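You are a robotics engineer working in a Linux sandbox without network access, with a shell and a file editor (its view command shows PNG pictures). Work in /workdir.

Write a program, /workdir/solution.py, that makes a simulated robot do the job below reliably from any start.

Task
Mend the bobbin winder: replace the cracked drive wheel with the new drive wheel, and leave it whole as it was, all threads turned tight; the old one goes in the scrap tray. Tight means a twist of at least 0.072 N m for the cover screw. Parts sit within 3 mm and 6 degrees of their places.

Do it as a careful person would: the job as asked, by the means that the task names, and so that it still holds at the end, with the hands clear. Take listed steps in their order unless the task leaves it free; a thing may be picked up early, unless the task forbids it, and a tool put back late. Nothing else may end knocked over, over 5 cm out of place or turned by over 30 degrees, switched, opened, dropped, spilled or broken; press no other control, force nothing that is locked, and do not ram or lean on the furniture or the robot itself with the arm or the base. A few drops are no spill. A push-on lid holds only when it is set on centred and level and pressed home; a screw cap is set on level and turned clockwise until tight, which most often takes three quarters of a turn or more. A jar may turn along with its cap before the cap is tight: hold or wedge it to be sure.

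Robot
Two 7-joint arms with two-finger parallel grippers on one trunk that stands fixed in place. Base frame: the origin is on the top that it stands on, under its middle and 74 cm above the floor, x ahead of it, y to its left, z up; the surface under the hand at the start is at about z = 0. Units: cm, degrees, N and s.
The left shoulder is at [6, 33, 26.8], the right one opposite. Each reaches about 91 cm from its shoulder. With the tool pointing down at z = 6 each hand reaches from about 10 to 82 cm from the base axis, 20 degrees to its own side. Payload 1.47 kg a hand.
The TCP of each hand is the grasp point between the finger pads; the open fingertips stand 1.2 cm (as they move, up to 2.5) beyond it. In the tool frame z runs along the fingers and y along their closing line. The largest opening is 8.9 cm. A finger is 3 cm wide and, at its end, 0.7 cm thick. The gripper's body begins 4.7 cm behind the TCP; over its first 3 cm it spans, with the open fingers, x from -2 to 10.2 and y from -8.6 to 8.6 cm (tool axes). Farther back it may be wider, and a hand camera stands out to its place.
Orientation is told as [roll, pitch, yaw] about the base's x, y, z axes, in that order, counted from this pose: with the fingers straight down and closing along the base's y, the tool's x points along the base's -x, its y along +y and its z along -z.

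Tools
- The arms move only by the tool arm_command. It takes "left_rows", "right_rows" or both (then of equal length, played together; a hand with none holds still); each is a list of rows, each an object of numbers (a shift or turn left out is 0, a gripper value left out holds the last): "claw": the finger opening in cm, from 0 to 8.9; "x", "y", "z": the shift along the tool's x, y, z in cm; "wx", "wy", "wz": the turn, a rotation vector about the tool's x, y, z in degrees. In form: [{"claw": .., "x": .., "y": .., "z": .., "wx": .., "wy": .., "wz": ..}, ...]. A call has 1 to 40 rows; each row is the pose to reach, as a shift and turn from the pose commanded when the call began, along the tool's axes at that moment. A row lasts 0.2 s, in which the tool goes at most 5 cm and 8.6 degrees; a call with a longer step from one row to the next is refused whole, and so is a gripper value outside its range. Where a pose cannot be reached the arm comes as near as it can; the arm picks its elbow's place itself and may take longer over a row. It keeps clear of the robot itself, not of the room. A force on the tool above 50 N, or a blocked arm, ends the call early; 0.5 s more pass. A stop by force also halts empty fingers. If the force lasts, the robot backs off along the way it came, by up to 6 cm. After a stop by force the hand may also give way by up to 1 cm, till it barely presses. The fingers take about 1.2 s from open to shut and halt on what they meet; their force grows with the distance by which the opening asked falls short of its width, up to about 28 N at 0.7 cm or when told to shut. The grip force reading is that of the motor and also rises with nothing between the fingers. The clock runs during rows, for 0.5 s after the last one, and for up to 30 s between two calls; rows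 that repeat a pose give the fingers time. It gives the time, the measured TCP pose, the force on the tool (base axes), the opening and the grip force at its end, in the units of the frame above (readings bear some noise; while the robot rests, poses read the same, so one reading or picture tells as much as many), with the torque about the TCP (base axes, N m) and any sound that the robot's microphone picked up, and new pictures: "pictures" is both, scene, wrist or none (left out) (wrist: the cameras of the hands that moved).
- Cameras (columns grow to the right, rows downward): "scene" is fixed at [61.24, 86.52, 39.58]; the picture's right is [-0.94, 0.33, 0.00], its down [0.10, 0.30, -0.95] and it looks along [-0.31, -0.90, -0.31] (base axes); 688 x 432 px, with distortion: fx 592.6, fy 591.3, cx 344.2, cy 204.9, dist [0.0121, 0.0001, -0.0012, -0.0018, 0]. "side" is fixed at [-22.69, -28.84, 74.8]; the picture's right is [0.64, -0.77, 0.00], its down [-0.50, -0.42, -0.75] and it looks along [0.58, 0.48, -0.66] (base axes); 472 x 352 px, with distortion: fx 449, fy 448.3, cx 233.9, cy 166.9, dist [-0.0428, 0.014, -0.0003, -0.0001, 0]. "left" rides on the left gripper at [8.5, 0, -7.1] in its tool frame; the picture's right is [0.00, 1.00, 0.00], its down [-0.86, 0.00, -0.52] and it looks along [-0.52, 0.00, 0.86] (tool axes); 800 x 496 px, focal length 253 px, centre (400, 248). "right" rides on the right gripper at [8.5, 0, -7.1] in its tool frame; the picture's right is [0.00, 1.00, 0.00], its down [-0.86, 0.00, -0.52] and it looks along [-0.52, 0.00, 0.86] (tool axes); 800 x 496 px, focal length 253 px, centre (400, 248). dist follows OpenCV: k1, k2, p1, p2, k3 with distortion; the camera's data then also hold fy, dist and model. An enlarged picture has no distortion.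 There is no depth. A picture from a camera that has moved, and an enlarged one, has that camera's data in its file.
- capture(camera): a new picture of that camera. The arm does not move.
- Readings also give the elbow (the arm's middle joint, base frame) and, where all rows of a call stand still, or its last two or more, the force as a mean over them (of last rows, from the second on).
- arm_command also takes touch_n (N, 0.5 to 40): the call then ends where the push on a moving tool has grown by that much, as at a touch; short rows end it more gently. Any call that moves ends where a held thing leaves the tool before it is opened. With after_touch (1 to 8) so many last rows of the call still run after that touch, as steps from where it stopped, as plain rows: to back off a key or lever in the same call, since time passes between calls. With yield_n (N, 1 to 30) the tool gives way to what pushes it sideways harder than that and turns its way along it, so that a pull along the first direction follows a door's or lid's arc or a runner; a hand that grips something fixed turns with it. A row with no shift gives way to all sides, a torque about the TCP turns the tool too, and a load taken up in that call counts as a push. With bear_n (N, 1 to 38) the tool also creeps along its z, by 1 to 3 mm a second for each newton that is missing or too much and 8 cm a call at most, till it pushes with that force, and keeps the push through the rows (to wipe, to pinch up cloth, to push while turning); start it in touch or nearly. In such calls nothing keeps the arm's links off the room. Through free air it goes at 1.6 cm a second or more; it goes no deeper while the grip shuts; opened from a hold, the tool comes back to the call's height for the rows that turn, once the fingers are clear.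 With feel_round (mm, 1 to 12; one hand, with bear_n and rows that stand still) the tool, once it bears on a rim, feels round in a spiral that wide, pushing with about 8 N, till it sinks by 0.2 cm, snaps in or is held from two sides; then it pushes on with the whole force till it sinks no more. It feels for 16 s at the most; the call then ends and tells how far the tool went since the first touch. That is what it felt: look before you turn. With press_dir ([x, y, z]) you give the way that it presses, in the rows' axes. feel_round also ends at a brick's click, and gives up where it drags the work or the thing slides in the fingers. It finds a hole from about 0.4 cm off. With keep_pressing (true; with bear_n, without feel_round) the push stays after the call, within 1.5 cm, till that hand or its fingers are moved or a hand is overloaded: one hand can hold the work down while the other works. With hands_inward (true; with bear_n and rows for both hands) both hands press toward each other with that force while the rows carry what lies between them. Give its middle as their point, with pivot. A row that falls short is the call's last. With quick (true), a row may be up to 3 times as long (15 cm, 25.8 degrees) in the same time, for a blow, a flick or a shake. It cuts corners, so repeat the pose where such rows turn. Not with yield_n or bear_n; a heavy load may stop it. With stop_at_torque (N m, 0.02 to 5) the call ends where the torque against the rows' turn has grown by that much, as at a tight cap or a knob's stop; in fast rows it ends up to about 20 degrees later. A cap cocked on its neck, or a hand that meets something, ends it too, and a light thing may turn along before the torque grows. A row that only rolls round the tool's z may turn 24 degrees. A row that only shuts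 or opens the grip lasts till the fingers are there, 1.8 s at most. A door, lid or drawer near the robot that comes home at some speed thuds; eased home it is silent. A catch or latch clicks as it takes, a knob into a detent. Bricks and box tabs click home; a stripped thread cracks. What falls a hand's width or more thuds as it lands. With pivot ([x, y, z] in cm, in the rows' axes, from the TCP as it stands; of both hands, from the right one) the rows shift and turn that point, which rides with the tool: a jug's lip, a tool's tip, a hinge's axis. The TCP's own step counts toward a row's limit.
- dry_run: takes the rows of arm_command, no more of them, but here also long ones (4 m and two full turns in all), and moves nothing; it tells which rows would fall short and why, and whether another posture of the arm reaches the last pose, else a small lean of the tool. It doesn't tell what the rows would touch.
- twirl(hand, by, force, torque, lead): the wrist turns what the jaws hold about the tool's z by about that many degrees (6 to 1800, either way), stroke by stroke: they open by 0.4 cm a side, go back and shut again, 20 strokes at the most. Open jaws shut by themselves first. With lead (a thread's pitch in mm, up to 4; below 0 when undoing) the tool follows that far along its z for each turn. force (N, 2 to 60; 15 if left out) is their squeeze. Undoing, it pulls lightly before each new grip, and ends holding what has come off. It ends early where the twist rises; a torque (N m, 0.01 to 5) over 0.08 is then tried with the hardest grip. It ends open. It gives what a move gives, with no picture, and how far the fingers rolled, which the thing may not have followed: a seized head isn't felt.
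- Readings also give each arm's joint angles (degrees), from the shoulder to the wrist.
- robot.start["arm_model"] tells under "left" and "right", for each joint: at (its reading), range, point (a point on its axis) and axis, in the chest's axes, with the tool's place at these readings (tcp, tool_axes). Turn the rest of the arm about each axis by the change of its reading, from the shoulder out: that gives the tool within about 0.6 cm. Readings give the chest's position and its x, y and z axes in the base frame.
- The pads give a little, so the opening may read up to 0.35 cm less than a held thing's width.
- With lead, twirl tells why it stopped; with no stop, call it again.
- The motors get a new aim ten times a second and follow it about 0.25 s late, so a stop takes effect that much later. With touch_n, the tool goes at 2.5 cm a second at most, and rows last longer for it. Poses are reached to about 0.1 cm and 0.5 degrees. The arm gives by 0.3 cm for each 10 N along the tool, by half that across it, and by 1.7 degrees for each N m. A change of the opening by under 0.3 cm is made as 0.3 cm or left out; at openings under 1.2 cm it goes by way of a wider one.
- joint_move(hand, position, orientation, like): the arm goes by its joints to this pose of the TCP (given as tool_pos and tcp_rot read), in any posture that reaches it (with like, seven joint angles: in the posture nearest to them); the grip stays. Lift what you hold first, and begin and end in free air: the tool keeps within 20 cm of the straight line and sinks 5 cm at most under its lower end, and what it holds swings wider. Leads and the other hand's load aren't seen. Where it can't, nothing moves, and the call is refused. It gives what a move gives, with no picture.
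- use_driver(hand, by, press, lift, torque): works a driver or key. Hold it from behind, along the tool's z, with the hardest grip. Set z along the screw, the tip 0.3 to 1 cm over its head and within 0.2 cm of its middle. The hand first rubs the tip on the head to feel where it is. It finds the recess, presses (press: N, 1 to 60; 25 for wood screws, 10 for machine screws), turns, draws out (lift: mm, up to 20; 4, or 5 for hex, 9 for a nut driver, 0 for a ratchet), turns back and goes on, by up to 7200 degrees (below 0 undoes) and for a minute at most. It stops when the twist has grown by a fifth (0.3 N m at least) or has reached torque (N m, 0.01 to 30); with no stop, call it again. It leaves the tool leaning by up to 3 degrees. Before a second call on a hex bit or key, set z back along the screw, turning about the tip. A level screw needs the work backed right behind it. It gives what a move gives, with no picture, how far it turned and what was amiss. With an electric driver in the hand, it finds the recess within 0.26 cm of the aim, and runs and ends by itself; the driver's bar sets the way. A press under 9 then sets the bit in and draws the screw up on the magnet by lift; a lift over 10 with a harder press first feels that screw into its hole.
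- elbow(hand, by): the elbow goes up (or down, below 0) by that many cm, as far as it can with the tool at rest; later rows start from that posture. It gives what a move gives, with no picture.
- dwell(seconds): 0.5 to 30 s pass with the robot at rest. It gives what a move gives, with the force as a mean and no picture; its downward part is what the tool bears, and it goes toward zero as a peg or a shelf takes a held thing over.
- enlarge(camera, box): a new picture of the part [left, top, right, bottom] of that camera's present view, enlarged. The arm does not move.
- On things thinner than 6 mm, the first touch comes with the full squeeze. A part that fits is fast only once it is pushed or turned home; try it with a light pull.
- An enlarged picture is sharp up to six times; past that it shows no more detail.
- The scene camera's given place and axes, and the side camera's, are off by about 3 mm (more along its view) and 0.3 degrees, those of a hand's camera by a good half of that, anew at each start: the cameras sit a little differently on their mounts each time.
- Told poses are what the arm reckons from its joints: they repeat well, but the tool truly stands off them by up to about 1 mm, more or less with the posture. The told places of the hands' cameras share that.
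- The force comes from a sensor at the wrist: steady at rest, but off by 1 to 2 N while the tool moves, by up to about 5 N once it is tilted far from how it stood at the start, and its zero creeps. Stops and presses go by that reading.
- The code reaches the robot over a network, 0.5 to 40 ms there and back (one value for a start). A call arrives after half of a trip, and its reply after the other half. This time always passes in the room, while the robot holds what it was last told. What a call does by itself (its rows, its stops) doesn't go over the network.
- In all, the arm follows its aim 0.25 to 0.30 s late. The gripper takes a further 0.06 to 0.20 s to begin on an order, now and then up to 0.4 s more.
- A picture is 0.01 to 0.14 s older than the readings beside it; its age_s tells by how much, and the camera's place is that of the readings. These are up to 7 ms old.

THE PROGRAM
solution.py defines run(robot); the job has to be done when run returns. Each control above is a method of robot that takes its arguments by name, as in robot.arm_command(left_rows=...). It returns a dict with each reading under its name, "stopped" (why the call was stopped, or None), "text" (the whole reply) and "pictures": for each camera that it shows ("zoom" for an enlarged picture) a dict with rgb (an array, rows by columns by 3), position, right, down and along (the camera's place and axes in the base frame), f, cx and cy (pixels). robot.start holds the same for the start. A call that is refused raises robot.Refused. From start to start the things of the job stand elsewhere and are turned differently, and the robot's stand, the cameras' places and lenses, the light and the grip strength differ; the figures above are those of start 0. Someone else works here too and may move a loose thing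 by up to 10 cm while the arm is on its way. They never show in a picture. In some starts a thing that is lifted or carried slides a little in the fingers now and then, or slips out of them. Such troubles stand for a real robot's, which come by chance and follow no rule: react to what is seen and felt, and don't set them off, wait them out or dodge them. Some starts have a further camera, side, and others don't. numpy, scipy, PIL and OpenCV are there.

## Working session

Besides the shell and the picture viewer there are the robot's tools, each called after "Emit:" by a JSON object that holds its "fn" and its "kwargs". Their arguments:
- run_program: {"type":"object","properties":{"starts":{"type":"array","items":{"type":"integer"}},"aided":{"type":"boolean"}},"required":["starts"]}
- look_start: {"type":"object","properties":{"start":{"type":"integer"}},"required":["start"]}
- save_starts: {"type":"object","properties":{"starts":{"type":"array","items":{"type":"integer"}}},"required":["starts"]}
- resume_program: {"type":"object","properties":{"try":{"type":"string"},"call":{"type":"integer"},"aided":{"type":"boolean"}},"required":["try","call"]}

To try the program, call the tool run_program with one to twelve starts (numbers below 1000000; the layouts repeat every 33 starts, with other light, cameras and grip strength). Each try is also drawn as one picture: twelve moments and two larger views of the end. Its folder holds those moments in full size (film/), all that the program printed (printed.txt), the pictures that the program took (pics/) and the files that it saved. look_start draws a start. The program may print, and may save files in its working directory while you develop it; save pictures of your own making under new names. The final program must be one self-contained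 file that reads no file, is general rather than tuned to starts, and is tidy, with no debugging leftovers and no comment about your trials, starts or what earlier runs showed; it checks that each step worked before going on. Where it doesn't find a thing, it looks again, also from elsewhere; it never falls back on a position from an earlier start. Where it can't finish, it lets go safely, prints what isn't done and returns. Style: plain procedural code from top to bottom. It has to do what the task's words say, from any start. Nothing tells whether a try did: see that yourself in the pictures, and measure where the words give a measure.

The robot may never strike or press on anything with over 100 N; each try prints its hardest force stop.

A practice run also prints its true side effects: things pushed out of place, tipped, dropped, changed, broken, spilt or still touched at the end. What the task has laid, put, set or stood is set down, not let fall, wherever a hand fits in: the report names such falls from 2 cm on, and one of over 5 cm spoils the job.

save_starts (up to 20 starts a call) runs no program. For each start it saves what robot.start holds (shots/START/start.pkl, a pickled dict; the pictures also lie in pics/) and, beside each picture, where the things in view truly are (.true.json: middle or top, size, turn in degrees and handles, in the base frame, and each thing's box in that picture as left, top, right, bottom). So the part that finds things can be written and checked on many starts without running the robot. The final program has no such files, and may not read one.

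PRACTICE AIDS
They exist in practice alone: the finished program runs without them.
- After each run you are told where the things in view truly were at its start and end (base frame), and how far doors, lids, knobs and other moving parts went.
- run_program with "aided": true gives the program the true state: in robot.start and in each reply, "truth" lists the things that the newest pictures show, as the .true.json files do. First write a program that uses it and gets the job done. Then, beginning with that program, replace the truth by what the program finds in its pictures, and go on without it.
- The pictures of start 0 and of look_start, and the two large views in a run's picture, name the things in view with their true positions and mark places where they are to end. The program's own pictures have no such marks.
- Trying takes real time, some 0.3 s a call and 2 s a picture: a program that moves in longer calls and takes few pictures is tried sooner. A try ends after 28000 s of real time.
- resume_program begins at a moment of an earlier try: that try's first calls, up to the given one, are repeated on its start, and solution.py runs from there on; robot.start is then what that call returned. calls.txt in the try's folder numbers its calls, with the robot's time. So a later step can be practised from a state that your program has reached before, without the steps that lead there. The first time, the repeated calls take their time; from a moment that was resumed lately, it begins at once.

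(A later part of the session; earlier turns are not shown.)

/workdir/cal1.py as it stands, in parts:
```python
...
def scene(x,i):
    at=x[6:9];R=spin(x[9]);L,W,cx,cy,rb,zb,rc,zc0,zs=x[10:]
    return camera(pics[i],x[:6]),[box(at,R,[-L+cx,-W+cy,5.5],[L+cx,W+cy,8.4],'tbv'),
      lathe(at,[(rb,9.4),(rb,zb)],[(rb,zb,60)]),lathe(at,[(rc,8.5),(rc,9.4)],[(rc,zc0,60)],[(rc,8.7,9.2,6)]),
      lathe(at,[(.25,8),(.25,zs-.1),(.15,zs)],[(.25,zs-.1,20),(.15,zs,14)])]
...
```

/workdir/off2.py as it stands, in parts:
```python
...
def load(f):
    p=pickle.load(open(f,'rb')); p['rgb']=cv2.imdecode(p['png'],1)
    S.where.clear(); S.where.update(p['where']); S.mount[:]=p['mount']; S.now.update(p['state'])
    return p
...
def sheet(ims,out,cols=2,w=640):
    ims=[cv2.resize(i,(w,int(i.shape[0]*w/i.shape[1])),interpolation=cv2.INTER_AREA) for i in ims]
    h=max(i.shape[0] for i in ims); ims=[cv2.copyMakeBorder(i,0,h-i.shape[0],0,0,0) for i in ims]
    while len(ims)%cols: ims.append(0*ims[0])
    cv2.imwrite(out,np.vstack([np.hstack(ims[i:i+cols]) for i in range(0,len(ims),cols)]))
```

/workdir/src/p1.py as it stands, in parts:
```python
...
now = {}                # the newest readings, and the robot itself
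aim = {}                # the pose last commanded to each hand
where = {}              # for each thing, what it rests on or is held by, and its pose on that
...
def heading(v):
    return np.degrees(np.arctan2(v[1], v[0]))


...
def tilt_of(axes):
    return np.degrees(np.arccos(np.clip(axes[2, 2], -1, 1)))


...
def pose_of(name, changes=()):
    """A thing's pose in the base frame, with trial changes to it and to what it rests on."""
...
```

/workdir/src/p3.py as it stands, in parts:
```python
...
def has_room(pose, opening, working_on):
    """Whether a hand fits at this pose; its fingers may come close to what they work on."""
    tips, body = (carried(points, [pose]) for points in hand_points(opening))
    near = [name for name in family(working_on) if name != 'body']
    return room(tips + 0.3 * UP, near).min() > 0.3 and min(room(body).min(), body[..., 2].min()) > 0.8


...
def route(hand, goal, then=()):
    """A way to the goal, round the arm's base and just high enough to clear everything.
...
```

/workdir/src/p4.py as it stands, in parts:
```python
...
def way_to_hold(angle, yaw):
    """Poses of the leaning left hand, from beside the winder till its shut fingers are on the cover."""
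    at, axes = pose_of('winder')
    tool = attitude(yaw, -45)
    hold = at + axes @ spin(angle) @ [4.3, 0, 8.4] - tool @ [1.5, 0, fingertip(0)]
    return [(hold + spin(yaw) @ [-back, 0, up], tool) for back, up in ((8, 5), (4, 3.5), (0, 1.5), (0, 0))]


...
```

```bash
cd /workdir && sed -n 431,860p src/p4.py
```

```text
        move((at_height(aim['right'][0], goal[0][2] - 0.3), goal[1]), shift=0.2, touch_n=4)
        if tool_pose()[0][2] > goal[0][2] + slack:
            play('right', [aim['right']] * 4, bear_n=9, feel_round=3, press_dir=(-goal[1][2]).tolist())
        if tool_pose()[0][2] < goal[0][2] + slack:
            return


def hang(name):
    """Put the held screw back into its hole in the cover, feeling for the hole with its tip."""
    def goal(yaw, _):
        at, axes = pose_of('cover')
        return carry_pose(at + axes @ [SCREWS[name], 0, COVER_TOP - SEAT['cover'] + SCREW_LENGTH - 0.7], yaw)
    option = approach('cover', goal, lambda: stances(pose_of('cover')[0]), GRIP[name][2], 6.0, -0.08 * slant())
    travel([raised(goal(*option), 2.0)])
    check_hold()
    at, axes = goal(*option)
    for aside in sorted(grid(ROUND, 0.3, 0.15).reshape(-1, 3), key=np.linalg.norm)[:21]:
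        play('right', [(at_height(aim['right'][0], at[2] + 1.3), axes), (at + aside + 1.3 * UP, axes)])
        move((at + aside, axes), shift=0.1, touch_n=3)
        if tool_pose()[0][2] < at[2] + 0.3:
            return let_go(name, 'cover', compose(pose_of('cover'), HUNG[name][1:]))
    raise Mishap(f'the {name} does not go into its hole')


def screws_to_posts():
    """Look at the held cover over the winder.

    Gives for each screw the way from its hole to its post, how far its head is off the hole, and how clearly it shows.
    """
    slacks = {'winder': (0.2, 0.2, 0.1, 0.5, 0.5, 1), 'body': FIXED, 'cover': (0.1, 0.05, 0.03, 0.3, 0.7, 0.5)}
    share, changes = best_fit(close_up(['cover']), slacks, 0.4 * np.array(NUDGES), 0.9)
    if share < FAIR_MATCH:
        raise Mishap('cannot see how the cover lies over the winder')
    at, axes = pose_of('winder', changes)
    posts = [at + axes @ [x, 0, POST_TOP] for x in SCREWS.values()]
    found = []
    for name in SCREWS:
        head, axes = pose_of(name, changes)
        way = min((post - head + SCREW_LENGTH * axes[:, 2] for post in posts), key=np.linalg.norm)
        found.append((way, *best_shift(close_up([name]), name, grid(ROUND, 0.36, 0.015).reshape(-1, 3), changes)))
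    adopt({'winder': changes['winder'] * (1, 1, 0, 0, 0, 1)})
    return map(np.array, zip(*found))


def screws_enter(clearness):
    """Creep down with the cover for as long as both screws are seen to stay upright. Returns whether they got in."""
    for _ in range(8):
        move(raised(aim['right'], -0.12), shift=0.04)
        ways, offs, after = screws_to_posts()
        if max(map(span, ways, offs)) > 0.27 or np.any(after - 1 < 0.72 * (clearness - 1)):
            return False
        if ways[:, 2].min() > 0.27:
            return True
    return False


def lower_cover(goal):
    """Line up the cover's screws with their posts, let them enter, and set the cover down."""
    if move(raised(goal, 1.15), shift=0.2, touch_n=4) and aim['right'][0][2] > goal[0][2] + 1.6:
        raise Mishap('the cover catches on its way down')
    width = now['right_width']
    for count in range(20):
        if abs(now['right_width'] - width) > 0.05 or span(aim['right'][0], goal[0]) > 0.6:
            break
        ways, offs, clearness = screws_to_posts()
        way = (ways - 0.3 * offs).mean(0)
        line = pose_of('first screw')[0] - pose_of('second screw')[0]
        swing = wrap(heading(line + ways[0] - ways[1]) - heading(line))
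        over = aim['right'][0] + way + 0.18 * UP, spin(swing * (abs(swing) > 0.3)) @ aim['right'][1]
        lined_up = span(way, ZERO) < 0.04 + 0.004 * count and abs(swing) < 0.5 + 0.04 * count and way[2] > -0.35
        if lined_up and screws_enter(clearness):
            pose = at_height(aim['right'][0], goal[0][2]), aim['right'][1]
            move(raised(pose, 0.25), shift=0.03)
            move(raised(pose, -0.3), shift=0.1, touch_n=7)
            return
        play('right', [raised(aim['right'], 0.4)] + [raised(over, z) for z in (0.5, 0.5, 0.3, 0.15, 0)])
    raise Mishap('the screws do not enter their posts')


def seat(name):
    """Put the held part onto the spindle, or the screwdriver into its stand."""
    support, top = ('stand', STAND_TOP) if name == 'driver' else ('winder', SPINDLE_TIP)

    def options():
        yaws = yaws_on(support, *((0, -25, 25) if name == 'new wheel' else range(0, 180, 20)))
        if name in ('cover', 'driver') and slant() > -45:     # the same way round as before, if that can be done
            yaws = yaws_on(support, twisted[name])[:1 if now['mishaps'] < 3 else 2]
        return stances(pose_of(support)[0], (0,), yaws)

    def goal(yaw, _):
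        return carry_pose(at_height(pose_of(support)[0], SEAT[name]), square_to(support, yaw) if name == 'cover' else yaw)
    entry = top - SEAT[name]
    back = {'cover': 9, 'new wheel': 2.5}.get(name, -0.1 * slant())
    option = approach(support, goal, options, GRIP[name][2], entry + 4, back)
    travel([raised(goal(*option), entry + 2.5)])
    check_hold()
    move(raised(goal(*option), entry + 1))
    slack = {'collar': 1.0, 'driver': 1.0, 'cover': 0.7}.get(name, 0.35)
    make_reachable(raised(goal(*option), -0.5))
    if name == 'cover':
        lower_cover(goal(*option))
    else:
        feel_in(goal(*option), slack)
    at = pose_of(name)[0]
    if at[2] - SEAT[name] > slack:
        raise Mishap(f'the {name} does not go down to its seat')
    let_go(name, support, (at_height(pose_of(support)[0], at[2] if name == 'collar' else SEAT[name]),
                           pose_of(support)[1]))
    del twisted[name]
    if name == 'cover':
        for part, x in SCREWS.items():
            where[part] = 'winder', np.array([x, 0, HEAD_FREE]), LEVEL
            unwound[part] = THREAD


# ---------------------------------------------------------------- the collar

def way_to_hold(angle, yaw):
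    """Poses of the leaning left hand, from beside the winder till its shut fingers are on the cover."""
    at, axes = pose_of('winder')
    tool = attitude(yaw, -45)
    hold = at + axes @ spin(angle) @ [4.3, 0, 8.4] - tool @ [1.5, 0, fingertip(0)]
    return [(hold + spin(yaw) @ [-back, 0, up], tool) for back, up in ((8, 5), (4, 3.5), (0, 1.5), (0, 0))]


def pull_plans():
    """Ways for the left hand to hold the winder down that leave the right hand room to pull.

    Each is the left hand's way, the right hand's stance, and where the right hand waits meanwhile.
    """
    at, axes = pose_of('winder')
    holds = [(angle, veer, heading(axes[:, 0]) + angle + veer + 180)
             for angle in (28, -28, 152, -152) for veer in (0, -20, 20, -40, 40, -55, 55)]

    def effort(hold):
        _, veer, yaw = hold
        return abs(abs(roll_at('left', at, yaw)) - 135) + 0.5 * abs(roll_at('right', at, yaw + 180)) + 1.2 * abs(veer)
    for angle, _, yaw in sorted(holds, key=effort):
        way = way_to_hold(angle, yaw)
        left = all(has_room(pose, 0, 'winder') for pose in way) and route('left', way[0], way[1:])
        for stance in stances(at, (0,), yaw + np.arange(140, 221, 10)) if left else ():
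            pose = grasp_pose('collar', *stance)
            left_tips = (carried(hand_points(0)[0], way[3:]) - pose[0]) @ pose[1]
            right = (box_distance(left_tips, ROUND, (1.5, 3.3)).min() > 0.45 and has_room(pose, 4.8, 'winder')
                     and route('right', raised(pose, 10), [pose]))
            if right and reachable(('left', left + way[1:]), ('right', right + [pose])):
                yield way, stance, aim['right']
            elif right and reachable(('right', right), ('left', left + way[1:]), ('right', [pose])):
                yield way, stance, right[-1]


def pull_collar():
    """Pull the collar off the spindle while the left hand holds the winder down."""
    def goal(yaw, lean):
        return grasp_pose('collar', yaw, lean)
    azimuth = heading(pose_of('winder')[0] - BASE['right'])
    travel(lookout(azimuth - aside, 36, 0, 28) for aside in (60, 45, 30))
    way, stance, waiting = pick(pull_plans(), 'the left hand cannot get at the winder to hold it down')
    travel([waiting], claw=GRIP['collar'][2])
    travel(way[:1], 'left')
    try:
        if play('left', steps(aim['left'], way[1:3])):
            raise Mishap('the left hand was stopped on its way to the winder')
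        if not press('left', 30) or np.linalg.norm(tool_pose('left')[0] - way[3][0]) > 0.8:
            raise Mishap('the left hand does not bear on the cover')
        grip('collar', goal(*approach('winder', goal, lambda: [stance], GRIP['collar'][2], 10.0)))
        move(raised(aim['right'], 3.8), shift=0.25)
        if pose_of('collar')[0][2] < SPINDLE_TIP:
            raise Mishap('the collar does not come off')
        move(raised(aim['right'], 6))
    finally:
        move(raised(tool_pose('left'), 2.0), 'left')
        play('left', steps(aim['left'], way[1::-1]))
    travel([waiting])
    rest_left()


def press_collar():
    """Press the collar home with the fingertips."""
    def goal(yaw, lean):
        return at_height(pose_of('winder')[0], pose_of('collar')[0][2] + 0.89 + fingertip(1.2)), attitude(yaw, lean)
    option = approach('winder', goal, lambda: stances(pose_of('winder')[0]), 1.3, 6.0)
    move(raised(goal(*option), 0.8))
    press('right', 39)
    move(raised(goal(*option), 6.0), claw=4.8)
    where['collar'] = 'winder', SEAT['collar'] * UP, LEVEL
    if not measure('winder', collar=(0.01, 0.01, 0.4, 0, 0, 0)) or where['collar'][1][2] > SEAT['collar'] + 0.15:
        raise Mishap('the collar is not home')


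# ---------------------------------------------------------------- the screws

def turning(goal, first, last, rise=0.0):
    """Poses that turn the hand about a screw from one yaw to another, and rise by so much on the way."""
    shares = np.linspace(0, 1, int(abs(last - first) / 23) + 2)[1:]
    return [raised(goal(first + share * (last - first), 0), share * rise) for share in shares]


def roll(poses, claw=None):
    """Set the fingers, if an opening is given, and then turn the hand through these poses."""
    stopped = play('right', [aim['right']] * (claw is not None) + steps(aim['right'], poses, 6, 25), claw, quick=True)
    if stopped and SLIPPED not in stopped:
        raise Mishap('the hand was stopped while it turned a screw')


def go_over(name, goal):
    """Bring the hand over a screw, with its wrist free to turn either way. Returns its yaw."""
    def options():
        at = pose_of(name)[0]
        return sorted(stances(at), key=lambda stance: abs(roll_at('right', at, stance[0])))
    yaw, _ = approach('winder', goal, options, GRIP[in_hand() or name][2], 3.5)
    call('elbow', hand='right', by=30)
    return yaw


def feel_head():
    """Touch the screw under the hand with shut fingers, and draw back. Returns the fingertips' height on it."""
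    set_claw(0)
    move(raised(aim['right'], -1.7), shift=0.1, touch_n=3)
    height = tool_pose()[0][2] - fingertip(0)
    move(raised(aim['right'], 3.0))
    return height


def spin_screw(name, target):
    """Turn a screw with the fingertips, stroke after stroke, until it is unwound by the target angle."""
    width, _, opening = GRIP[name]
    way, shift = 1 if target > 0 else -1, np.zeros(3)

    def goal(yaw, _):
        return at_height(pose_of(name)[0], COVER_TOP + fingertip(opening)) + shift, attitude(yaw)
    yaw = middle = go_over(name, goal)
    move(raised(goal(yaw, 0), 1.3))
    move(raised(goal(yaw, 0), -0.4), shift=0.15, touch_n=3)
    shift[2] = aim['right'][0][2] - 0.02 - goal(yaw, 0)[0][2]
    if abs(shift[2]) > 0.25:
        raise Mishap(f'the fingers do not get down round the {name}')
    first, last = (yaw + side * next((by for by in (120, 90, 60, 30)
                                      if reachable(('right', turning(goal, yaw, yaw + side * (by + 10))))), 0)
                   for side in (-way, way))
    for _ in range(40):
        end = yaw + way * np.clip(way * (target - unwound[name]), 0, way * (last - yaw))
        for poses, claw in (([], 0), (turning(goal, yaw, end, PITCH * (end - yaw) / 360), None)):
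            roll(poses, claw)
            held = abs(now['right_width'] - width) < 0.2
            shift[:2] += held * (tool_pose()[0] - goal(yaw, 0)[0])[:2]
        end = (yaw + end) / 2 + wrap(yaw_of(tool_pose()[1]) - (yaw + end) / 2)
        unwound[name] += (end - yaw) * (1 if held else 0.5)
        if way * (target - unwound[name]) < 20:
            break
        roll([raised(pose, 0.2) for pose in turning(goal, end, first)] + [goal(first, 0)], opening)
        yaw = first
    roll([raised(pose, 0.2) for pose in turning(goal, end, middle)] + [raised(goal(middle, 0), 1.5)], opening)
    top = COVER_TOP + feel_head() - goal(yaw, 0)[0][2] + fingertip(opening)
    is_up = top > (HEAD_TIGHT + HEAD_FREE) / 2
    where[name] = 'winder', np.array([SCREWS[name], 0, HEAD_FREE if is_up else HEAD_TIGHT]), LEVEL
    if is_up != (way > 0):
        unwound[name] = 0 if way > 0 else THREAD
        raise Mishap(f'the {name} does not turn with the fingers')


def drive(name, angle):
    """Turn a screw with the screwdriver by this angle at most, or in till it is tight. Returns the last twist."""
    def goal(yaw, _):
        return carry_pose(pose_of(name)[0], yaw)

    def twist():
        return now['right_wrist_torque'][2] - twist_at_rest

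    def turn_by(by):
        roll([raised(goal(heading(pose_of('driver')[1][:, 0]) + by, 0), -RECESS - PRESS)])
    yaw = go_over(name, goal)
    check_hold()
    travel([raised(goal(yaw - angle / 4, 0), 1.2)])
    twist_at_rest = now['right_wrist_torque'][2]
    move(raised(goal(yaw - angle / 4, 0), -RECESS - PRESS), shift=0.2, touch_n=4)
    if pose_of('driver')[0][2] > pose_of(name)[0][2] + 0.25:
        raise Mishap(f'the screwdriver does not get down to the {name}')
    turned = 0
    while turned < abs(angle) and twist() < TIGHT:
        by = 4 if twist() > 0.06 else 10
        turn_by(by * np.sign(angle))
        turned += by
    reached = twist()
    for _ in range(10):
        if abs(twist()) > 0.035:    # a twisted tip sticks in the screw
            turn_by(3 * np.sign(twist()))
    if move(raised(aim['right'], 0.5), shift=0.15) or move(raised(aim['right'], 3.5), shift=0.3, touch_n=6):
        raise Mishap(f'the screwdriver sticks in the {name}')
    return reached


def undo(name):
    """Turn a screw out of its thread, and leave it standing in the cover. A stiff one needs the screwdriver first."""
    if now['mishaps'] and not unwound[name]:
        get('driver')
        drive(name, 160)
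        get(None)
    spin_screw(name, THREAD + 120)


def run_in(name):
    spin_screw(name, -60)


def tighten(name):
    if drive(name, -160) < TIGHT:
        raise Mishap(f'the {name} is not tight yet')


# ---------------------------------------------------------------- the job

def get(name):
    """Have this thing upright in the hand, or nothing. First put right whatever stands in the way of that."""
    for _ in range(16):
        if in_hand() and (in_hand() != name or abs(slant()) > 8):
            put_away()
        if now.pop('stuck', None) == 'cover':
            for part in SCREWS:
                unwound[part] -= 360
                attempt(None, undo, part)
        if in_hand() == name:
            return
        fallen = [part for part in SCREWS if where[part][0] == 'table']
        if fallen and is_known(fallen[0]):
            take(fallen[0])
        elif fallen:        # it may lie under the cover
            take('cover')
            if in_hand():
                park('cover', 12)
        elif name == 'collar' and where[name][0] == 'winder':
            pull_collar()
        else:
            take(name)
    raise Mishap(f'cannot get a good hold of the {name}')


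def put_away():
    name = in_hand()
    if name not in (*SCREWS, 'driver') or not -110 < slant() < 25:
        park(name)
    elif name in SCREWS:
        hang(name)
    else:
        seat(name)


def recover():
    """After a mishap: get the right hand clear, and take a fresh hold of what it has."""
    name = in_hand()
    if not name:
        set_claw(min(8.8, now['right_width'] + 3))
    move(raised(aim['right'], np.clip(25 - aim['right'][0][2], 0, 5)), touch_n=10)
    call('elbow', hand='right', by=30)
    if name and name != 'driver':
        park(name)
    if 'body' in where and aim['left'][0][2] < 30:
        travel(lookout(azimuth, 36, 0, 28) for azimuth in (0, -20, 20, -40))
        rest_left()


def attempt(thing, action, part=None):
    """Take a thing and do something with it; after a mishap, try again."""
    for count in range(TRIES):
        now['mishaps'] = count
        try:
            get(thing)
            return action(*filter(None, [part or thing]))
        except Mishap as mishap:
            if count == TRIES - 1:
                raise
            print(f'Trying again: {mishap}.')
            try:
                recover()
            except Mishap as another:
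                print(f'Also, {another}.')


def give_up():
    """Put down what the right hand holds, and take the hand clear."""
    for put in (seat, park) if in_hand() == 'driver' else (park, park):
        try:
            if in_hand():
                put(in_hand())
        except Mishap as mishap:
            print(f'Also, {mishap}.')
    if in_hand():
        move(raised(aim['right'], -pose_of(in_hand())[0][2]), shift=0.5, touch_n=4)
        set_claw(GRIP[in_hand()][2])
        attach(in_hand(), 'table')
    move(raised(aim['right'], 8.0), touch_n=10)


STEPS = [
    ('find the things', None, survey),
    ('measure the winder', None, calibrate),
    ('take the bobbin off', 'bobbin', park),
    ('pull the collar off', 'collar', park),
    ('undo the first screw', None, undo, 'first screw'),
    ('undo the second screw', None, undo, 'second screw'),
    ('take the cover off', 'cover', park),
    ('lay the cracked wheel in the scrap tray', 'old wheel', scrap),
    ('fit the new wheel', 'new wheel', seat),
    ('put the cover on', 'cover', seat),
    ('run the first screw in', None, run_in, 'first screw'),
    ('run the second screw in', None, run_in, 'second screw'),
    ('tighten the first screw', 'driver', tighten, 'first screw'),
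    ('tighten the second screw', 'driver', tighten, 'second screw'),
    ('put the screwdriver back', 'driver', seat),
    ('put the collar on', 'collar', seat),
    ('press the collar home', None, press_collar),
    ('put the bobbin on', 'bobbin', seat),
]


def run(robot):
    now.update(robot.start, robot=robot)
    for k, (_, *step) in enumerate(STEPS):
        try:
            attempt(*step)
        except Mishap as mishap:
            give_up()
            print(f'Stopped: {mishap}. Not done:', '; '.join(later[0] for later in STEPS[k:]) + '.')
            return
    move(raised(aim['right'], 8.0))
    print('The bobbin winder is mended.')
```

```bash
cd /workdir && cat dev.py x1.py build.sh rs.sh fs.sh lg.sh; cat off2.py | head -80; cat ed.py
```

```text
# ================================================================ development layer
import pickle as _pk, time as _time, traceback as _tb
np.set_printoptions(precision=2, suppress=True, linewidth=220)
_log = open('log.txt', 'w'); _n = [0]; _calls = [0]
def L(*a):
    print('%6.1f #%d' % (now.get('time_s', 0), _calls[0]), *a, file=_log); _log.flush()
def _truth(names=None):
    return [(t['name'][-9:], t.get('centre'), t['yaw'], t.get('tilt')) for t in now.get('truth') or [] if 'centre' in t and (not names or any(n in t['name'] for n in names))]
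_call = call
def call(control, **a):
    _call(control, **a); _calls[0] += 1
    if control == 'arm_command':
        h = 'left' if 'left_rows' in a else 'right'
        extra = [l for l in now['text'].split('\n') if not l.startswith(('left', 'right', 'chest', 'time', 'stopped', 'taken'))]
        L('   ', h[0], len(a[h + '_rows']), {k: v for k, v in a.items() if 'rows' not in k and k != 'press_dir'} or '', now[h + '_tool_pos'], now[h + '_tcp_rot'], 'F', now[h + '_ft_force'], 'T', now[h + '_wrist_torque'][2], 'w', now[h + '_width'], 'el', round(now[h + '_elbow'][2]), 'J7', round(now[h + '_joint angles'][6]),
          ('held', pose_of(in_hand())[0]) if in_hand() else '', (now['stopped'] or '').replace('the force on the tool changed by as much as was asked; the commanded', 'TOUCH#').split('#')[0][:150], extra or '')
    elif control == 'elbow': L('    elbow', now[a['hand'] + '_elbow'])
_follow = follow_aim
def follow_aim(hand, poses, stopped, pressed):
    at, axes = tool_pose(hand); _follow(hand, poses, stopped, pressed)
    if not stopped and (np.linalg.norm(at - poses[-1][0]) > .15 and np.linalg.norm(force(hand)) < 2.5): L('        OFF', at - poses[-1][0], rotvec(poses[-1][1].T @ axes))
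_reach = reachable
class _Robot:
    def __init__(s, r): s.r = r; s.last = ''
    def __getattr__(s, k): return getattr(s.r, k)
    def dry_run(s, **a):
        try: out = s.r.dry_run(**a); s.last = out['text']; return out
        except s.r.Refused as e: s.last = 'REFUSED ' + str(e); raise
def reachable(*legs):
    ok = _reach(*legs); _calls[0] += 1
    if not ok:
        t = ' '.join(now['robot'].last.split()); t = t[t.find('('):][:90] if '(' in t else t[:150]
        L('      unreachable', [(h[0], len(p)) for h, p in legs], legs[0][1][-1][0], round(yaw_of(legs[0][1][-1][1])), t)
    return ok
def _store(p, tag):
    if 'id' not in p:
        _n[0] += 1; p['id'] = '%03d_%s' % (_n[0], tag.replace(' ', '_'))
        q = {k: v for k, v in p.items() if k not in ('tone', 'colours', 'rgb')}
        q.update(png=cv2.imencode('.png', p['rgb'])[1], where=dict(where), mount=mount.copy(), state={k: v for k, v in now.items() if k.startswith(('right', 'left'))}, truth=now.get('truth'))
        _pk.dump(q, open(p['id'] + '.pkl', 'wb'))
    return p['id']
_fit = fit
def fit(pictures, slacks, *a, **k):
    ids = [_store(p, list(slacks)[0]) for p in pictures]
    c, s = _fit(pictures, slacks, *a, **k)
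    L('  fit', ids[-1], *(a or ''), {n: round(float(v), 2) for n, v in s.items()}, *[(n, v[:6 if np.abs(v[3:]).max() > .01 else 3]) for n, v in c.items() if np.abs(v).max() > .02])
    _pk.dump((slacks, c), open(ids[-1] + '.fit%d' % (slacks[list(slacks)[0]][2] > .5), 'wb'))
    return c, s
_search = search
def search(pictures, name, *a, **k):
    ids = [_store(p, 'wide') for p in pictures]; s, pose = _search(pictures, name, *a, **k)
    L('  search', name, ids[-1], round(s, 2), pose[0], round(heading(pose[1][:, 0]))); return s, pose
_measure = measure
def measure(name, **k):
    ok = _measure(name, **k)
    L('  measured', name, ok, pose_of(name)[0], round(heading(pose_of(name)[1][:, 0]), 1), [round(float(where[s][1][2]), 2) for s in SCREWS], _truth(['cover', 'collar', 'bobbin', 'wheel'] if name == 'winder' else [name.split()[-1]])); return ok
_stp = screws_to_posts
def screws_to_posts():
    ways, offs, q = _stp(); L('  POSTS', *ways, *offs[:, :2], q, [t[3] for t in _truth(['cover screw'])]); return ways, offs, q
_bs = best_shift
def best_shift(picture, name, *a, **k):
    _store(picture, name); return _bs(picture, name, *a, **k)
_fh = feel_head
def feel_head():
    h = _fh(); L('  HEAD', round(h, 2)); return h
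_attempt = attempt
_marks = []
def attempt(*step):
    L('STEP', step[0], step[1].__name__, step[2:]); _marks.append(round(now['time_s']))
    if STOP_AT and len(_marks) > STOP_AT: raise Mishap('(dev stop)')
    _pk.dump(dict(where=dict(where), mount=mount.copy(), aim=dict(aim), step=len(_marks) - 1, twisted=dict(twisted), unwound=dict(unwound)), open('step%02d.state' % (len(_marks) - 1), 'wb'))
    return _attempt(*step)
_recover = recover
def recover():
    L('MISHAP', _tb.format_exc().splitlines()[-1])
    now['robot'].capture(camera='scene'); _calls[0] += 1
    now['truth'] = now['robot'].capture(camera='right').get('truth'); _calls[0] += 1
    L('   truth', _truth()); print('  t', now['time_s'], 'step', len(_marks) - 1); _recover()
_run = run
def run(robot):
    t0 = _time.process_time()
    try: _run(_Robot(robot))
    except Exception: L(_tb.format_exc()); print(_tb.format_exc()[-200:])
    L('END', _marks); print('t', now['time_s'], 'cpu', round(_time.process_time() - t0))
STOP_AT = 0
def resume(folder, step):
    global STEPS
    import glob
    st = _pk.load(open('/workdir/runs/%s/step%02d.state' % (folder, step), 'rb'))
    where.update({k.replace('pins', 'body'): v for k, v in st['where'].items()}); mount[:] = st['mount']; aim.update(st['aim']); twisted.update(st.get('twisted', {})); unwound.update(st.get('unwound', {}))
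    for f in sorted(glob.glob('/workdir/runs/%s/00[1-5]_wide.pkl' % folder)):
        p = _pk.load(open(f, 'rb')); p['rgb'] = cv2.imdecode(p['png'], 1); views.append(p)
    _marks.extend([0] * step); STEPS = STEPS[step:]
# ---- injected drops
DROPS = {}      # thing -> list of lift numbers at which the fingers are opened on the way
SEED = 0
_lifts = {}; _armed = []
_grip = grip
def grip(name, pose):
    _grip(name, pose); _armed.clear()
    if abs(slant()) < 8 and now['mishaps'] == 0:
        _lifts[name] = _lifts.get(name, 0) + 1
        if _lifts[name] in DROPS.get(name, ()): _armed.append(name)
_play = play
def play(hand, poses, claw=None, **o):
    if _armed and hand == 'right' and o.get('quick') and len(poses) > 3 and in_hand() == _armed[0]:
        name = _armed.pop(); rng = np.random.default_rng(int(abs(now['robot'].start['right_tool_pos'][0]) * 100) + len(name) + SEED + _lifts[name])
        k = min(len(poses), int(rng.integers(2, 8))); part = poses[:k + 2]
        rows = as_rows(hand, part)
        for r in rows[k - 1:]: r['claw'] = min(8.8, now['right_width'] + 1.5)
        call('arm_command', right_rows=rows, quick=True); aim[hand] = tool_pose()
        L('DROP', name, k); _play(hand, [aim[hand]], 0)
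    return _play(hand, poses, claw, **o)
_rec = recognise
def recognise(name, at):
    global L
    keep = L; L = lambda *a: None; t0 = _time.process_time()
    try: ok = _rec(name, at)
    finally: L = keep
    p, ax = pose_of(name); lo, hi = bounds(name, LEVEL)
    _pk.dump((name, at), open('%03d.rec' % _n[0], 'wb'))
    L('  RECOG', _n[0], name, at, ok, *((p + ax @ (lo + hi) / 2, round(tilt_of(ax))) if ok else ''), [t[1::2] for t in _truth([name.split()[-1] if name in SCREWS else name.replace('new ', 'new drive ').replace('old ', 'cracked drive ')]) if t[0][-4:] == name[-4:]], 'cpu %.1f' % (_time.process_time() - t0)); return ok
_strays = strays
def strays(picture, name):
    t0 = _time.process_time(); r = _strays(picture, name); L('  STRAYS', _store(picture, 'wide'), name, len(r), *r[:4], 'cpu %.1f' % (_time.process_time() - t0)); return r
for _f in ('take', 'park', 'drag', 'hang', 'seat', 'hunt'):
    def _w(*a, _g=globals()[_f], _f=_f):
        L(' >', _f, *a, round(slant()) if in_hand() else ''); return _g(*a)
    globals()[_f] = _w
TRIES=3; DROPS={'bobbin':[1],'collar':[1],'new wheel':[1],'driver':[1]}
def trip(name):
    if not now['mishaps']:
        at = at_height(pose_of('winder')[0], 15)
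        travel(carry_pose(at, yaw) for yaw, _ in stances(at))
    put_away()
_att = attempt
def attempt(*step):
    try: _att(*step)
    except Mishap as m:
        print('FAILED', step[0], m); give_up()
STEPS=STEPS[:4]+[('x','new wheel',trip),('x','driver',trip)]
#!/bin/bash
# ./build.sh [dev [extra python]]
cd /workdir; cat src/p1.py src/p2.py src/p3.py src/p4.py > solution.py
if [ -n "$1" ]; then cat dev.py >> solution.py; echo "$2" >> solution.py; fi
python3 -m py_compile solution.py && wc -l solution.py
#!/bin/bash
# rescue view: rs.sh RUN t0 t1 [w]
./fs.sh $1 $2 $3 400 | grep -E " > |RECOG|MISHAP|DROP|STRAYS|unreach" | sed -E 's/ #[0-9]+//; s/<run_path>.//; s/unreachable \[\(r [0-9]+\)\]/U/; s/\(right hand\)//' | awk '/ U /{u++; if(u<=2)print; next}{if(u>2)print "   ..."u" U"; u=0; print}' | cut -c1-${4:-150}
#!/bin/bash
# compact view: fs.sh run t0 t1 [width]
./lg.sh $1 $2 $3 400 | grep -v " fit " | sed -E 's/\[?stops so far.*//; s/^ *([0-9]+)\.[0-9]/\1/; s/touch_n: /t/; s/stopped in row/row/; s/ T / T/; s/ w / w/; s/ el / e/; s/ J7 / J/; s/\(held \((.*)\)\)/h\1/' | cut -c1-${4:-170}
#!/bin/bash
# lg.sh run_start from_time to_time [width]
awk -v a=$2 -v b=$3 '$1+0>=a && $1+0<=b' runs/$1/log.txt | grep -v ' OFF ' | sed -e "s/{'quick': True}/Q/; s/array//g; s/'//g; s/  */ /g; s/, / /g; s/\[ /[/g; s/first screw/s1/g; s/second screw/s2/g; s/(right hand): //" | cut -c1-${4:-190}
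"""offline helpers for the dev layer's pkl files"""
import pickle, cv2, numpy as np, importlib.util, os, sys, glob
src=''.join(open(f'/workdir/src/p{i}.py').read() for i in (1,2,3,4))
import types; S=types.ModuleType('S'); exec(compile(src,'S','exec'),S.__dict__)
np.set_printoptions(precision=2, suppress=True, linewidth=200)
def load(f):
    p=pickle.load(open(f,'rb')); p['rgb']=cv2.imdecode(p['png'],1)
    S.where.clear(); S.where.update(p['where']); S.mount[:]=p['mount']; S.now.update(p['state'])
    return p
def overlay(p,names,changes=(),scale=1):
    im=cv2.resize(p['rgb'][...,::-1].copy(),None,fx=scale,fy=scale,interpolation=cv2.INTER_CUBIC)
    cam=S.camera(p); names=[n for n in names if n in S.SHAPE]
    if names:
        pts,_,_=S.outlines(names,cam['eye'],changes)
        solids=[s for n in S.where if n in S.SHAPE for s in S.SHAPE[n](*S.pose_of(n,changes))]
        ok=S.visible(solids+p['fingers'],pts,cam)
        for x,y in S.project(cam,pts[ok]): cv2.circle(im,(int(round((x+.5)*scale-.5)),int(round((y+.5)*scale-.5))),1,(255,0,255),-1)
    return im
def truth(p,key): return [t for t in p.get('truth') or [] if key in t['name'] and 'centre' in t]
def sheet(ims,out,cols=2,w=640):
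    ims=[cv2.resize(i,(w,int(i.shape[0]*w/i.shape[1])),interpolation=cv2.INTER_AREA) for i in ims]
    h=max(i.shape[0] for i in ims); ims=[cv2.copyMakeBorder(i,0,h-i.shape[0],0,0,0) for i in ims]
    while len(ims)%cols: ims.append(0*ims[0])
    cv2.imwrite(out,np.vstack([np.hstack(ims[i:i+cols]) for i in range(0,len(ims),cols)]))
def sub(f,*pairs):
    s=open(f).read()
    for a,b in zip(pairs[::2],pairs[1::2]):
        assert s.count(a)==1,(f,s.count(a),a)
        s=s.replace(a,b)
    open(f,'w').write(s)
def func(f,name,new):
    import re
    s=open(f).read(); i=s.index('\ndef '+name+'(')+1
    m=re.search(r'\n\n\n(?=\S)|\n\n\n\Z',s[i:]); j=i+m.start() if m else len(s)
    open(f,'w').write(s[:i]+new.strip('\n')+s[j:] if new else s[:i]+s[j+3:])
```

```bash
cd /workdir && ls runs | tail -12; ls runs/051_start79 | head -60 | tr '\n' ' '; ls runs/050_start79 | head -5; ./fs.sh 050_start79 0 200 170 | grep -E "search|STEP|MISHAP|unreach" | head -30
```

```text
048_start75
048_start76
048_start77
049_start78
049_start79
049_start80
049_start83
050_start78
050_start79
050_start80
050_start83
051_start79
pics 001_wide.pkl
002_wide.pkl
003_wide.pkl
004_wide.pkl
005_winder.fit0
0 #0 STEP None survey ()
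7 #9 search winder 001_wide 0.66 [22.35 -12.51 0. ] -84
7 #9 search winder 002_wide 0.39 [21.72 -13.14 0. ] -84
7 #9 search tray 001_wide 0.83 [13.22 2.93 0. ] 114
7 #9 search tray 002_wide 0.48 [12.48 3.67 0. ] 114
7 #9 search stand 001_wide 0.03 [26.86 -26.76 0. ] 72
7 #9 search stand 002_wide 0.55 [25.33 -40.48 0. ] -88
7 #9 search new wheel 001_wide 0.57 [0.2 -17.8 0. ] 0
7 #9 search new wheel 002_wide 0.43 [-0.4 -18. -0. ] 0
7 #9 search leaflet 004_wide 0.6 [36. -24. 0.] -96
16 #11 STEP None calibrate ()
18 #16 search winder 006_wide 0.59 [21.72 -13.14 0. ] -84
27 #25 STEP bobbin park ()
69 #40 MISHAP <run_path>.Mishap: the bobbin slipped out of the fingers
89 #68 STEP collar park ()
94 #70 MISHAP <run_path>.Cramped: the left hand cannot get at the winder to hold it down
127 #77 MISHAP <run_path>.Cramped: the left hand cannot get at the winder to hold it down
193 #85 STEP new wheel trip ()
193 #86 unreachable [(r 14)] [0.2 -17.8 3.6] -60 (row 14: joint 2 4 at its end (1 is at the shoulder); short by 2.8 cm and 0.0 degrees; an
193 #87 unreachable [(r 14)] [0.2 -17.8 3.6] -80 (row 14: joint 2 4 at its end (1 is at the shoulder); short by 2.8 cm and 0.0 degrees; an
193 #88 unreachable [(r 14)] [0.2 -17.8 3.6] -40 (row 14: joint 2 4 at its end (1 is at the shoulder); short by 2.8 cm and 0.0 degrees; an
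193 #89 unreachable [(r 14)] [0.2 -17.8 3.6] -100 (row 14: joint 2 4 at its end (1 is at the shoulder); short by 2.8 cm and 0.0 degrees; an
193 #90 unreachable [(r 14)] [0.2 -17.8 3.6] -20 (row 14: joint 2 4 at its end (1 is at the shoulder); short by 2.8 cm and 0.0 degrees; an
193 #91 unreachable [(r 14)] [0.2 -17.8 3.6] -120 (row 14: joint 2 4 at its end (1 is at the shoulder); short by 2.8 cm and 0.0 degrees; an
193 #92 unreachable [(r 14)] [0.2 -17.8 3.6] 0 (row 14: joint 2 4 at its end (1 is at the shoulder); short by 2.8 cm and 0.0 degrees; an
193 #93 unreachable [(r 14)] [0.2 -17.8 3.6] -140 (row 14: joint 2 4 at its end (1 is at the shoulder); short by 2.8 cm and 0.0 degrees; an
193 #94 unreachable [(r 14)] [0.2 -17.8 3.6] 20 (row 14: joint 2 4 at its end (1 is at the shoulder); short by 2.8 cm and 0.0 degrees; an
193 #95 unreachable [(r 14)] [0.2 -17.8 3.6] -160 (row 14: joint 2 4 at its end (1 is at the shoulder); short by 2.8 cm and 0.0 degrees; an
193 #96 unreachable [(r 15)] [0.2 -17.8 3.6] 40 (row 15: joint 2 4 at its end (1 is at the shoulder); short by 2.8 cm and 0.0 degrees; an
193 #97 unreachable [(r 14)] [0.2 -17.8 3.6] -180 (row 14: joint 2 4 at its end (1 is at the shoulder); short by 2.8 cm and 0.0 degrees; an
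```

```bash
cd /workdir && ls runs/051_start79/pics; python3 - <<'E'
import cv2,glob,numpy as np
from off2 import *
ims=[cv2.imread(f) for f in sorted(glob.glob('runs/051_start79/pics/*scene.png'))]
for k in (1,2,3,4):
    p=load(f'runs/050_start79/00{k}_wide.pkl'); ims.append(p['rgb'][...,::-1].copy())
sheet(ims,'/tmp/v.png',2,640)
E
```

```text
000_left.json
000_left.png
000_right.json
000_right.png
000_scene.json
000_scene.png
000_side.json
000_side.png
```

View /tmp/v.png

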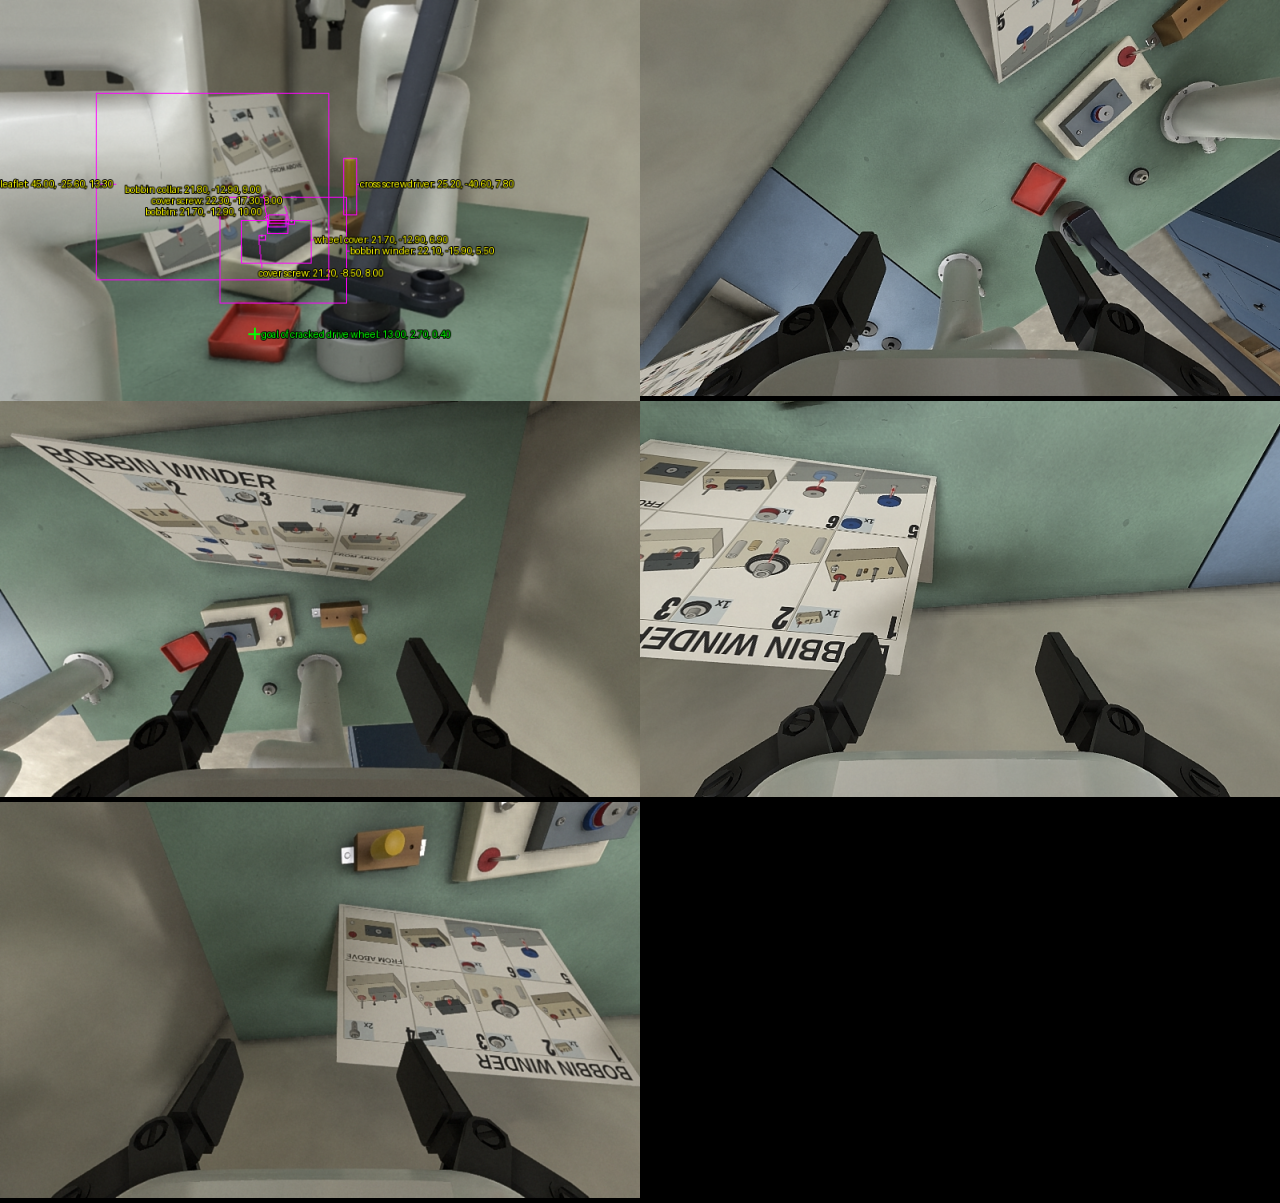

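```bash
cd /workdir && cat > /tmp/t.py <<'E'
from off2 import *
import time
st=pickle.load(open('runs/050_start79/step03.state','rb'))
f=sorted(glob.glob('runs/050_start79/01*_*.pkl'))[-1]; p=load(f)
S.where.clear(); S.where.update(st['where']); S.aim.update(st['aim'])
for k,v in S.where.items(): print(k,v[0],S.pose_of(k)[0],round(S.heading(S.pose_of(k)[1][:,0])),round(S.tilt_of(S.pose_of(k)[1])))
print(S.aim['left'][0],S.aim['right'][0],S.now['left_width'])
S.reachable=lambda *a:True
at,axes=S.pose_of('winder')
for angle in (28,-28,152,-152):
  for veer in (0,-20,20,-40,40):
    yaw=S.heading(axes[:,0])+angle+veer+180
    way=S.way_to_hold(angle,yaw); t=time.process_time()
    hr=[S.has_room(p,0,'winder') for p in way]
    print(angle,veer,hr, all(hr) and bool(S.route('left',way[0],way[1:])), round(time.process_time()-t,2))
E
PYTHONPATH=. python3 /tmp/t.py
```

```text
Traceback (most recent call last):
  File "/tmp/t.py", line 1, in <module>
    from off2 import *
  File "/workdir/off2.py", line 2, in <module>
    import pickle, cv2, numpy as np, importlib.util, os, sys, glob
ModuleNotFoundError: No module named 'cv2'
```

```bash
cd /workdir && echo $PYTHONPATH; python3 - < /tmp/t.py
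```

```text
winder table [ 21.77 -12.88   0.02] -83 0
tray table [13.22  2.93  0.  ] 114 0
stand table [ 25.33 -40.48   0.  ] -88 0
new wheel table [  0.2 -17.8   0. ] 0 0
leaflet table [ 36. -24.   0.] -96 0
wall table [57.39 -5.13  0.  ] -88 0
driver stand [ 25.33 -40.48   0.5 ] -88 0
body winder [ 21.77 -12.88   0.02] -83 0
old wheel winder [ 21.77 -12.88   5.84] -83 0
cover winder [ 21.77 -12.88   5.52] -83 0
collar winder [ 21.77 -12.89   8.6 ] -83 0
bobbin table [27.75  4.16  0.  ] -140 0
first screw winder [ 22.3  -17.27   8.81] -83 0
second screw winder [21.26 -8.51  8.86] -83 0
[28.01 71.11 41.98] [27.81  4.14  8.16] 0.0
28 0 [np.True_, np.True_, np.True_, np.True_] False 1.53
28 -20 [np.True_, np.True_, np.True_, np.True_] False 1.49
28 20 [np.False_, np.True_, np.True_, np.True_] False 0.01
28 -40 [np.False_, np.True_, np.True_, np.True_] False 0.01
28 40 [np.False_, np.False_, np.True_, np.True_] False 0.01
-28 0 [np.True_, np.True_, np.True_, np.True_] False 1.54
-28 -20 [np.True_, np.True_, np.True_, np.True_] False 1.57
-28 20 [np.True_, np.True_, np.True_, np.True_] False 1.53
-28 -40 [np.True_, np.True_, np.True_, np.True_] False 1.54
-28 40 [np.False_, np.True_, np.True_, np.True_] False 0.01
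152 0 [np.True_, np.True_, np.True_, np.True_] False 1.18
152 -20 [np.True_, np.True_, np.True_, np.True_] False 1.23
152 20 [np.True_, np.True_, np.True_, np.True_] False 1.03
152 -40 [np.True_, np.True_, np.True_, np.True_] False 1.24
152 40 [np.True_, np.True_, np.True_, np.True_] False 1.08
-152 0 [np.True_, np.True_, np.True_, np.True_] False 1.12
-152 -20 [np.True_, np.True_, np.True_, np.True_] False 1.12
-152 20 [np.True_, np.True_, np.True_, np.True_] False 1.26
-152 -40 [np.True_, np.True_, np.True_, np.True_] False 1.14
-152 40 [np.True_, np.True_, np.True_, np.True_] False 1.55
```

```bash
cd /workdir && grep -l "left the tool\|slipped" runs/0[0-4]*/printed.txt 2>/dev/null | grep -v "049_" | while read f; do echo $f $(grep -h "slipped" $f | head -2 | cut -c1-80); done | head -40; ls -d runs/0[0-4]* | wc -l; python3 --version; ./rs.sh 050_start79 230 900 | head -40
```

```text
runs/004_start0/printed.txt
runs/032_start10/printed.txt Trying again: the new wheel slipped out of the fingers. Trying again: the cover slipped out of the fingers.
runs/032_start13/printed.txt Trying again: the cover slipped out of the fingers.
runs/032_start2/printed.txt Trying again: the driver slipped out of the fingers.
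runs/034_start16/printed.txt Trying again: the cover slipped out of the fingers.
runs/034_start6/printed.txt Trying again: the new wheel slipped out of the fingers. Trying again: the cover slipped out of the fingers.
runs/044_start27/printed.txt Trying again: the collar slipped out of the fingers.
123
Python 3.13.15
230 > take new wheel 
230 STRAYS 019_wide new wheel 7 [31.83 -1.23 0. ] [36.92 -15.25 0.4 ] [41.54 -13.86 8.4 ] [24.65 -14.81 8.4 ] cpu 1.0
230 RECOG 20 new wheel [31.83 -1.23 0. ] True [31.8 -1.35 1.06] 0 [([31.8 -1.4 1.1] 0)] cpu 1.3
240 > park new wheel 0
246 > take driver 
262 DROP driver 6
264 MISHAP Mishap: the driver slipped out of the fingers
267 > take driver 
267 STRAYS 024_wide driver 3 [26.07 -19.8 5.5 ] [33.26 -13.05 0. ] [40.79 -22.09 8.4 ] cpu 1.3
267 RECOG 25 driver [26.07 -19.8 5.5 ] False [([32.7 -16.1 1.2] 90)] cpu 0.5
267 RECOG 26 driver [33.26 -13.05 0. ] False [([32.7 -16.1 1.2] 90)] cpu 0.5
267 RECOG 27 driver [40.79 -22.09 8.4 ] False [([32.7 -16.1 1.2] 90)] cpu 0.5
267 > hunt driver 
271 STRAYS 028_wide driver 4 [24.72 -20.56 5.5 ] [33.16 -13.31 0. ] [41.04 -20.06 8.4 ] [7.34 29.47 0. ] cpu 1.1
271 RECOG 29 driver [24.72 -20.56 5.5 ] False [([32.7 -16.1 1.2] 90)] cpu 0.5
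271 RECOG 30 driver [33.16 -13.31 0. ] True [32.82 -16.22 1.26] 90 [([32.7 -16.1 1.2] 90)] cpu 0.5
271 > drag driver 
283 > take driver 
283 STRAYS 032_wide driver 2 [27.84 -21.99 5.5 ] [41.28 -16.91 8.4 ] cpu 1.0
283 RECOG 33 driver [27.84 -21.99 5.5 ] False [([31.9 -20.6 1.2] 90)] cpu 0.5
283 RECOG 34 driver [41.28 -16.91 8.4 ] False [([31.9 -20.6 1.2] 90)] cpu 0.5
283 > hunt driver 
287 STRAYS 035_wide driver 2 [31.91 -17.89 0. ] [5.9 29.48 0. ] cpu 1.2
287 RECOG 36 driver [31.91 -17.89 0. ] False [([31.9 -20.6 1.2] 90)] cpu 0.5
287 RECOG 37 driver [5.9 29.48 0. ] True [6.69 34.07 1.26] 90 [([31.9 -20.6 1.2] 90)] cpu 0.3
287 U [3.01 31.27 2.59] 37 (row 14: the arm would meet the other arm; short by 4.7 cm and 4.0 degrees; no clear postu
287 U [3.01 31.27 2.59] -143 (row 15: the arm would meet the other arm; short by 3.7 cm and 3.0 degrees; no clear postu
287 > drag driver 
287 U [3.59 31.54 4.94] -90 (row 14: the arm would meet the other arm; short by 0.9 cm and 1.0 degrees; no clear postu
287 U [3.59 30.28 4.96] -90 (row 14: the arm would meet the other arm; short by 0.9 cm and 1.0 degrees; no clear postu
   ...143 U
287 MISHAP Cramped: the hand cannot get at the driver
304 > take driver 
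304 U [3.01 31.27 2.59] 37 (row 14: the arm would meet the other arm; short by 4.7 cm and 4.0 degrees; no clear postu
304 U [3.01 31.27 2.59] -143 (row 15: the arm would meet the other arm; short by 3.8 cm and 3.0 degrees; no clear postu
304 > drag driver 
304 U [3.59 31.54 4.94] -90 (row 14: the arm would meet the other arm; short by 1.0 cm and 1.0 degrees; no clear postu
304 U [3.59 30.28 4.96] -90 (row 14: the arm would meet the other arm; short by 0.9 cm and 1.0 degrees; no clear postu
```

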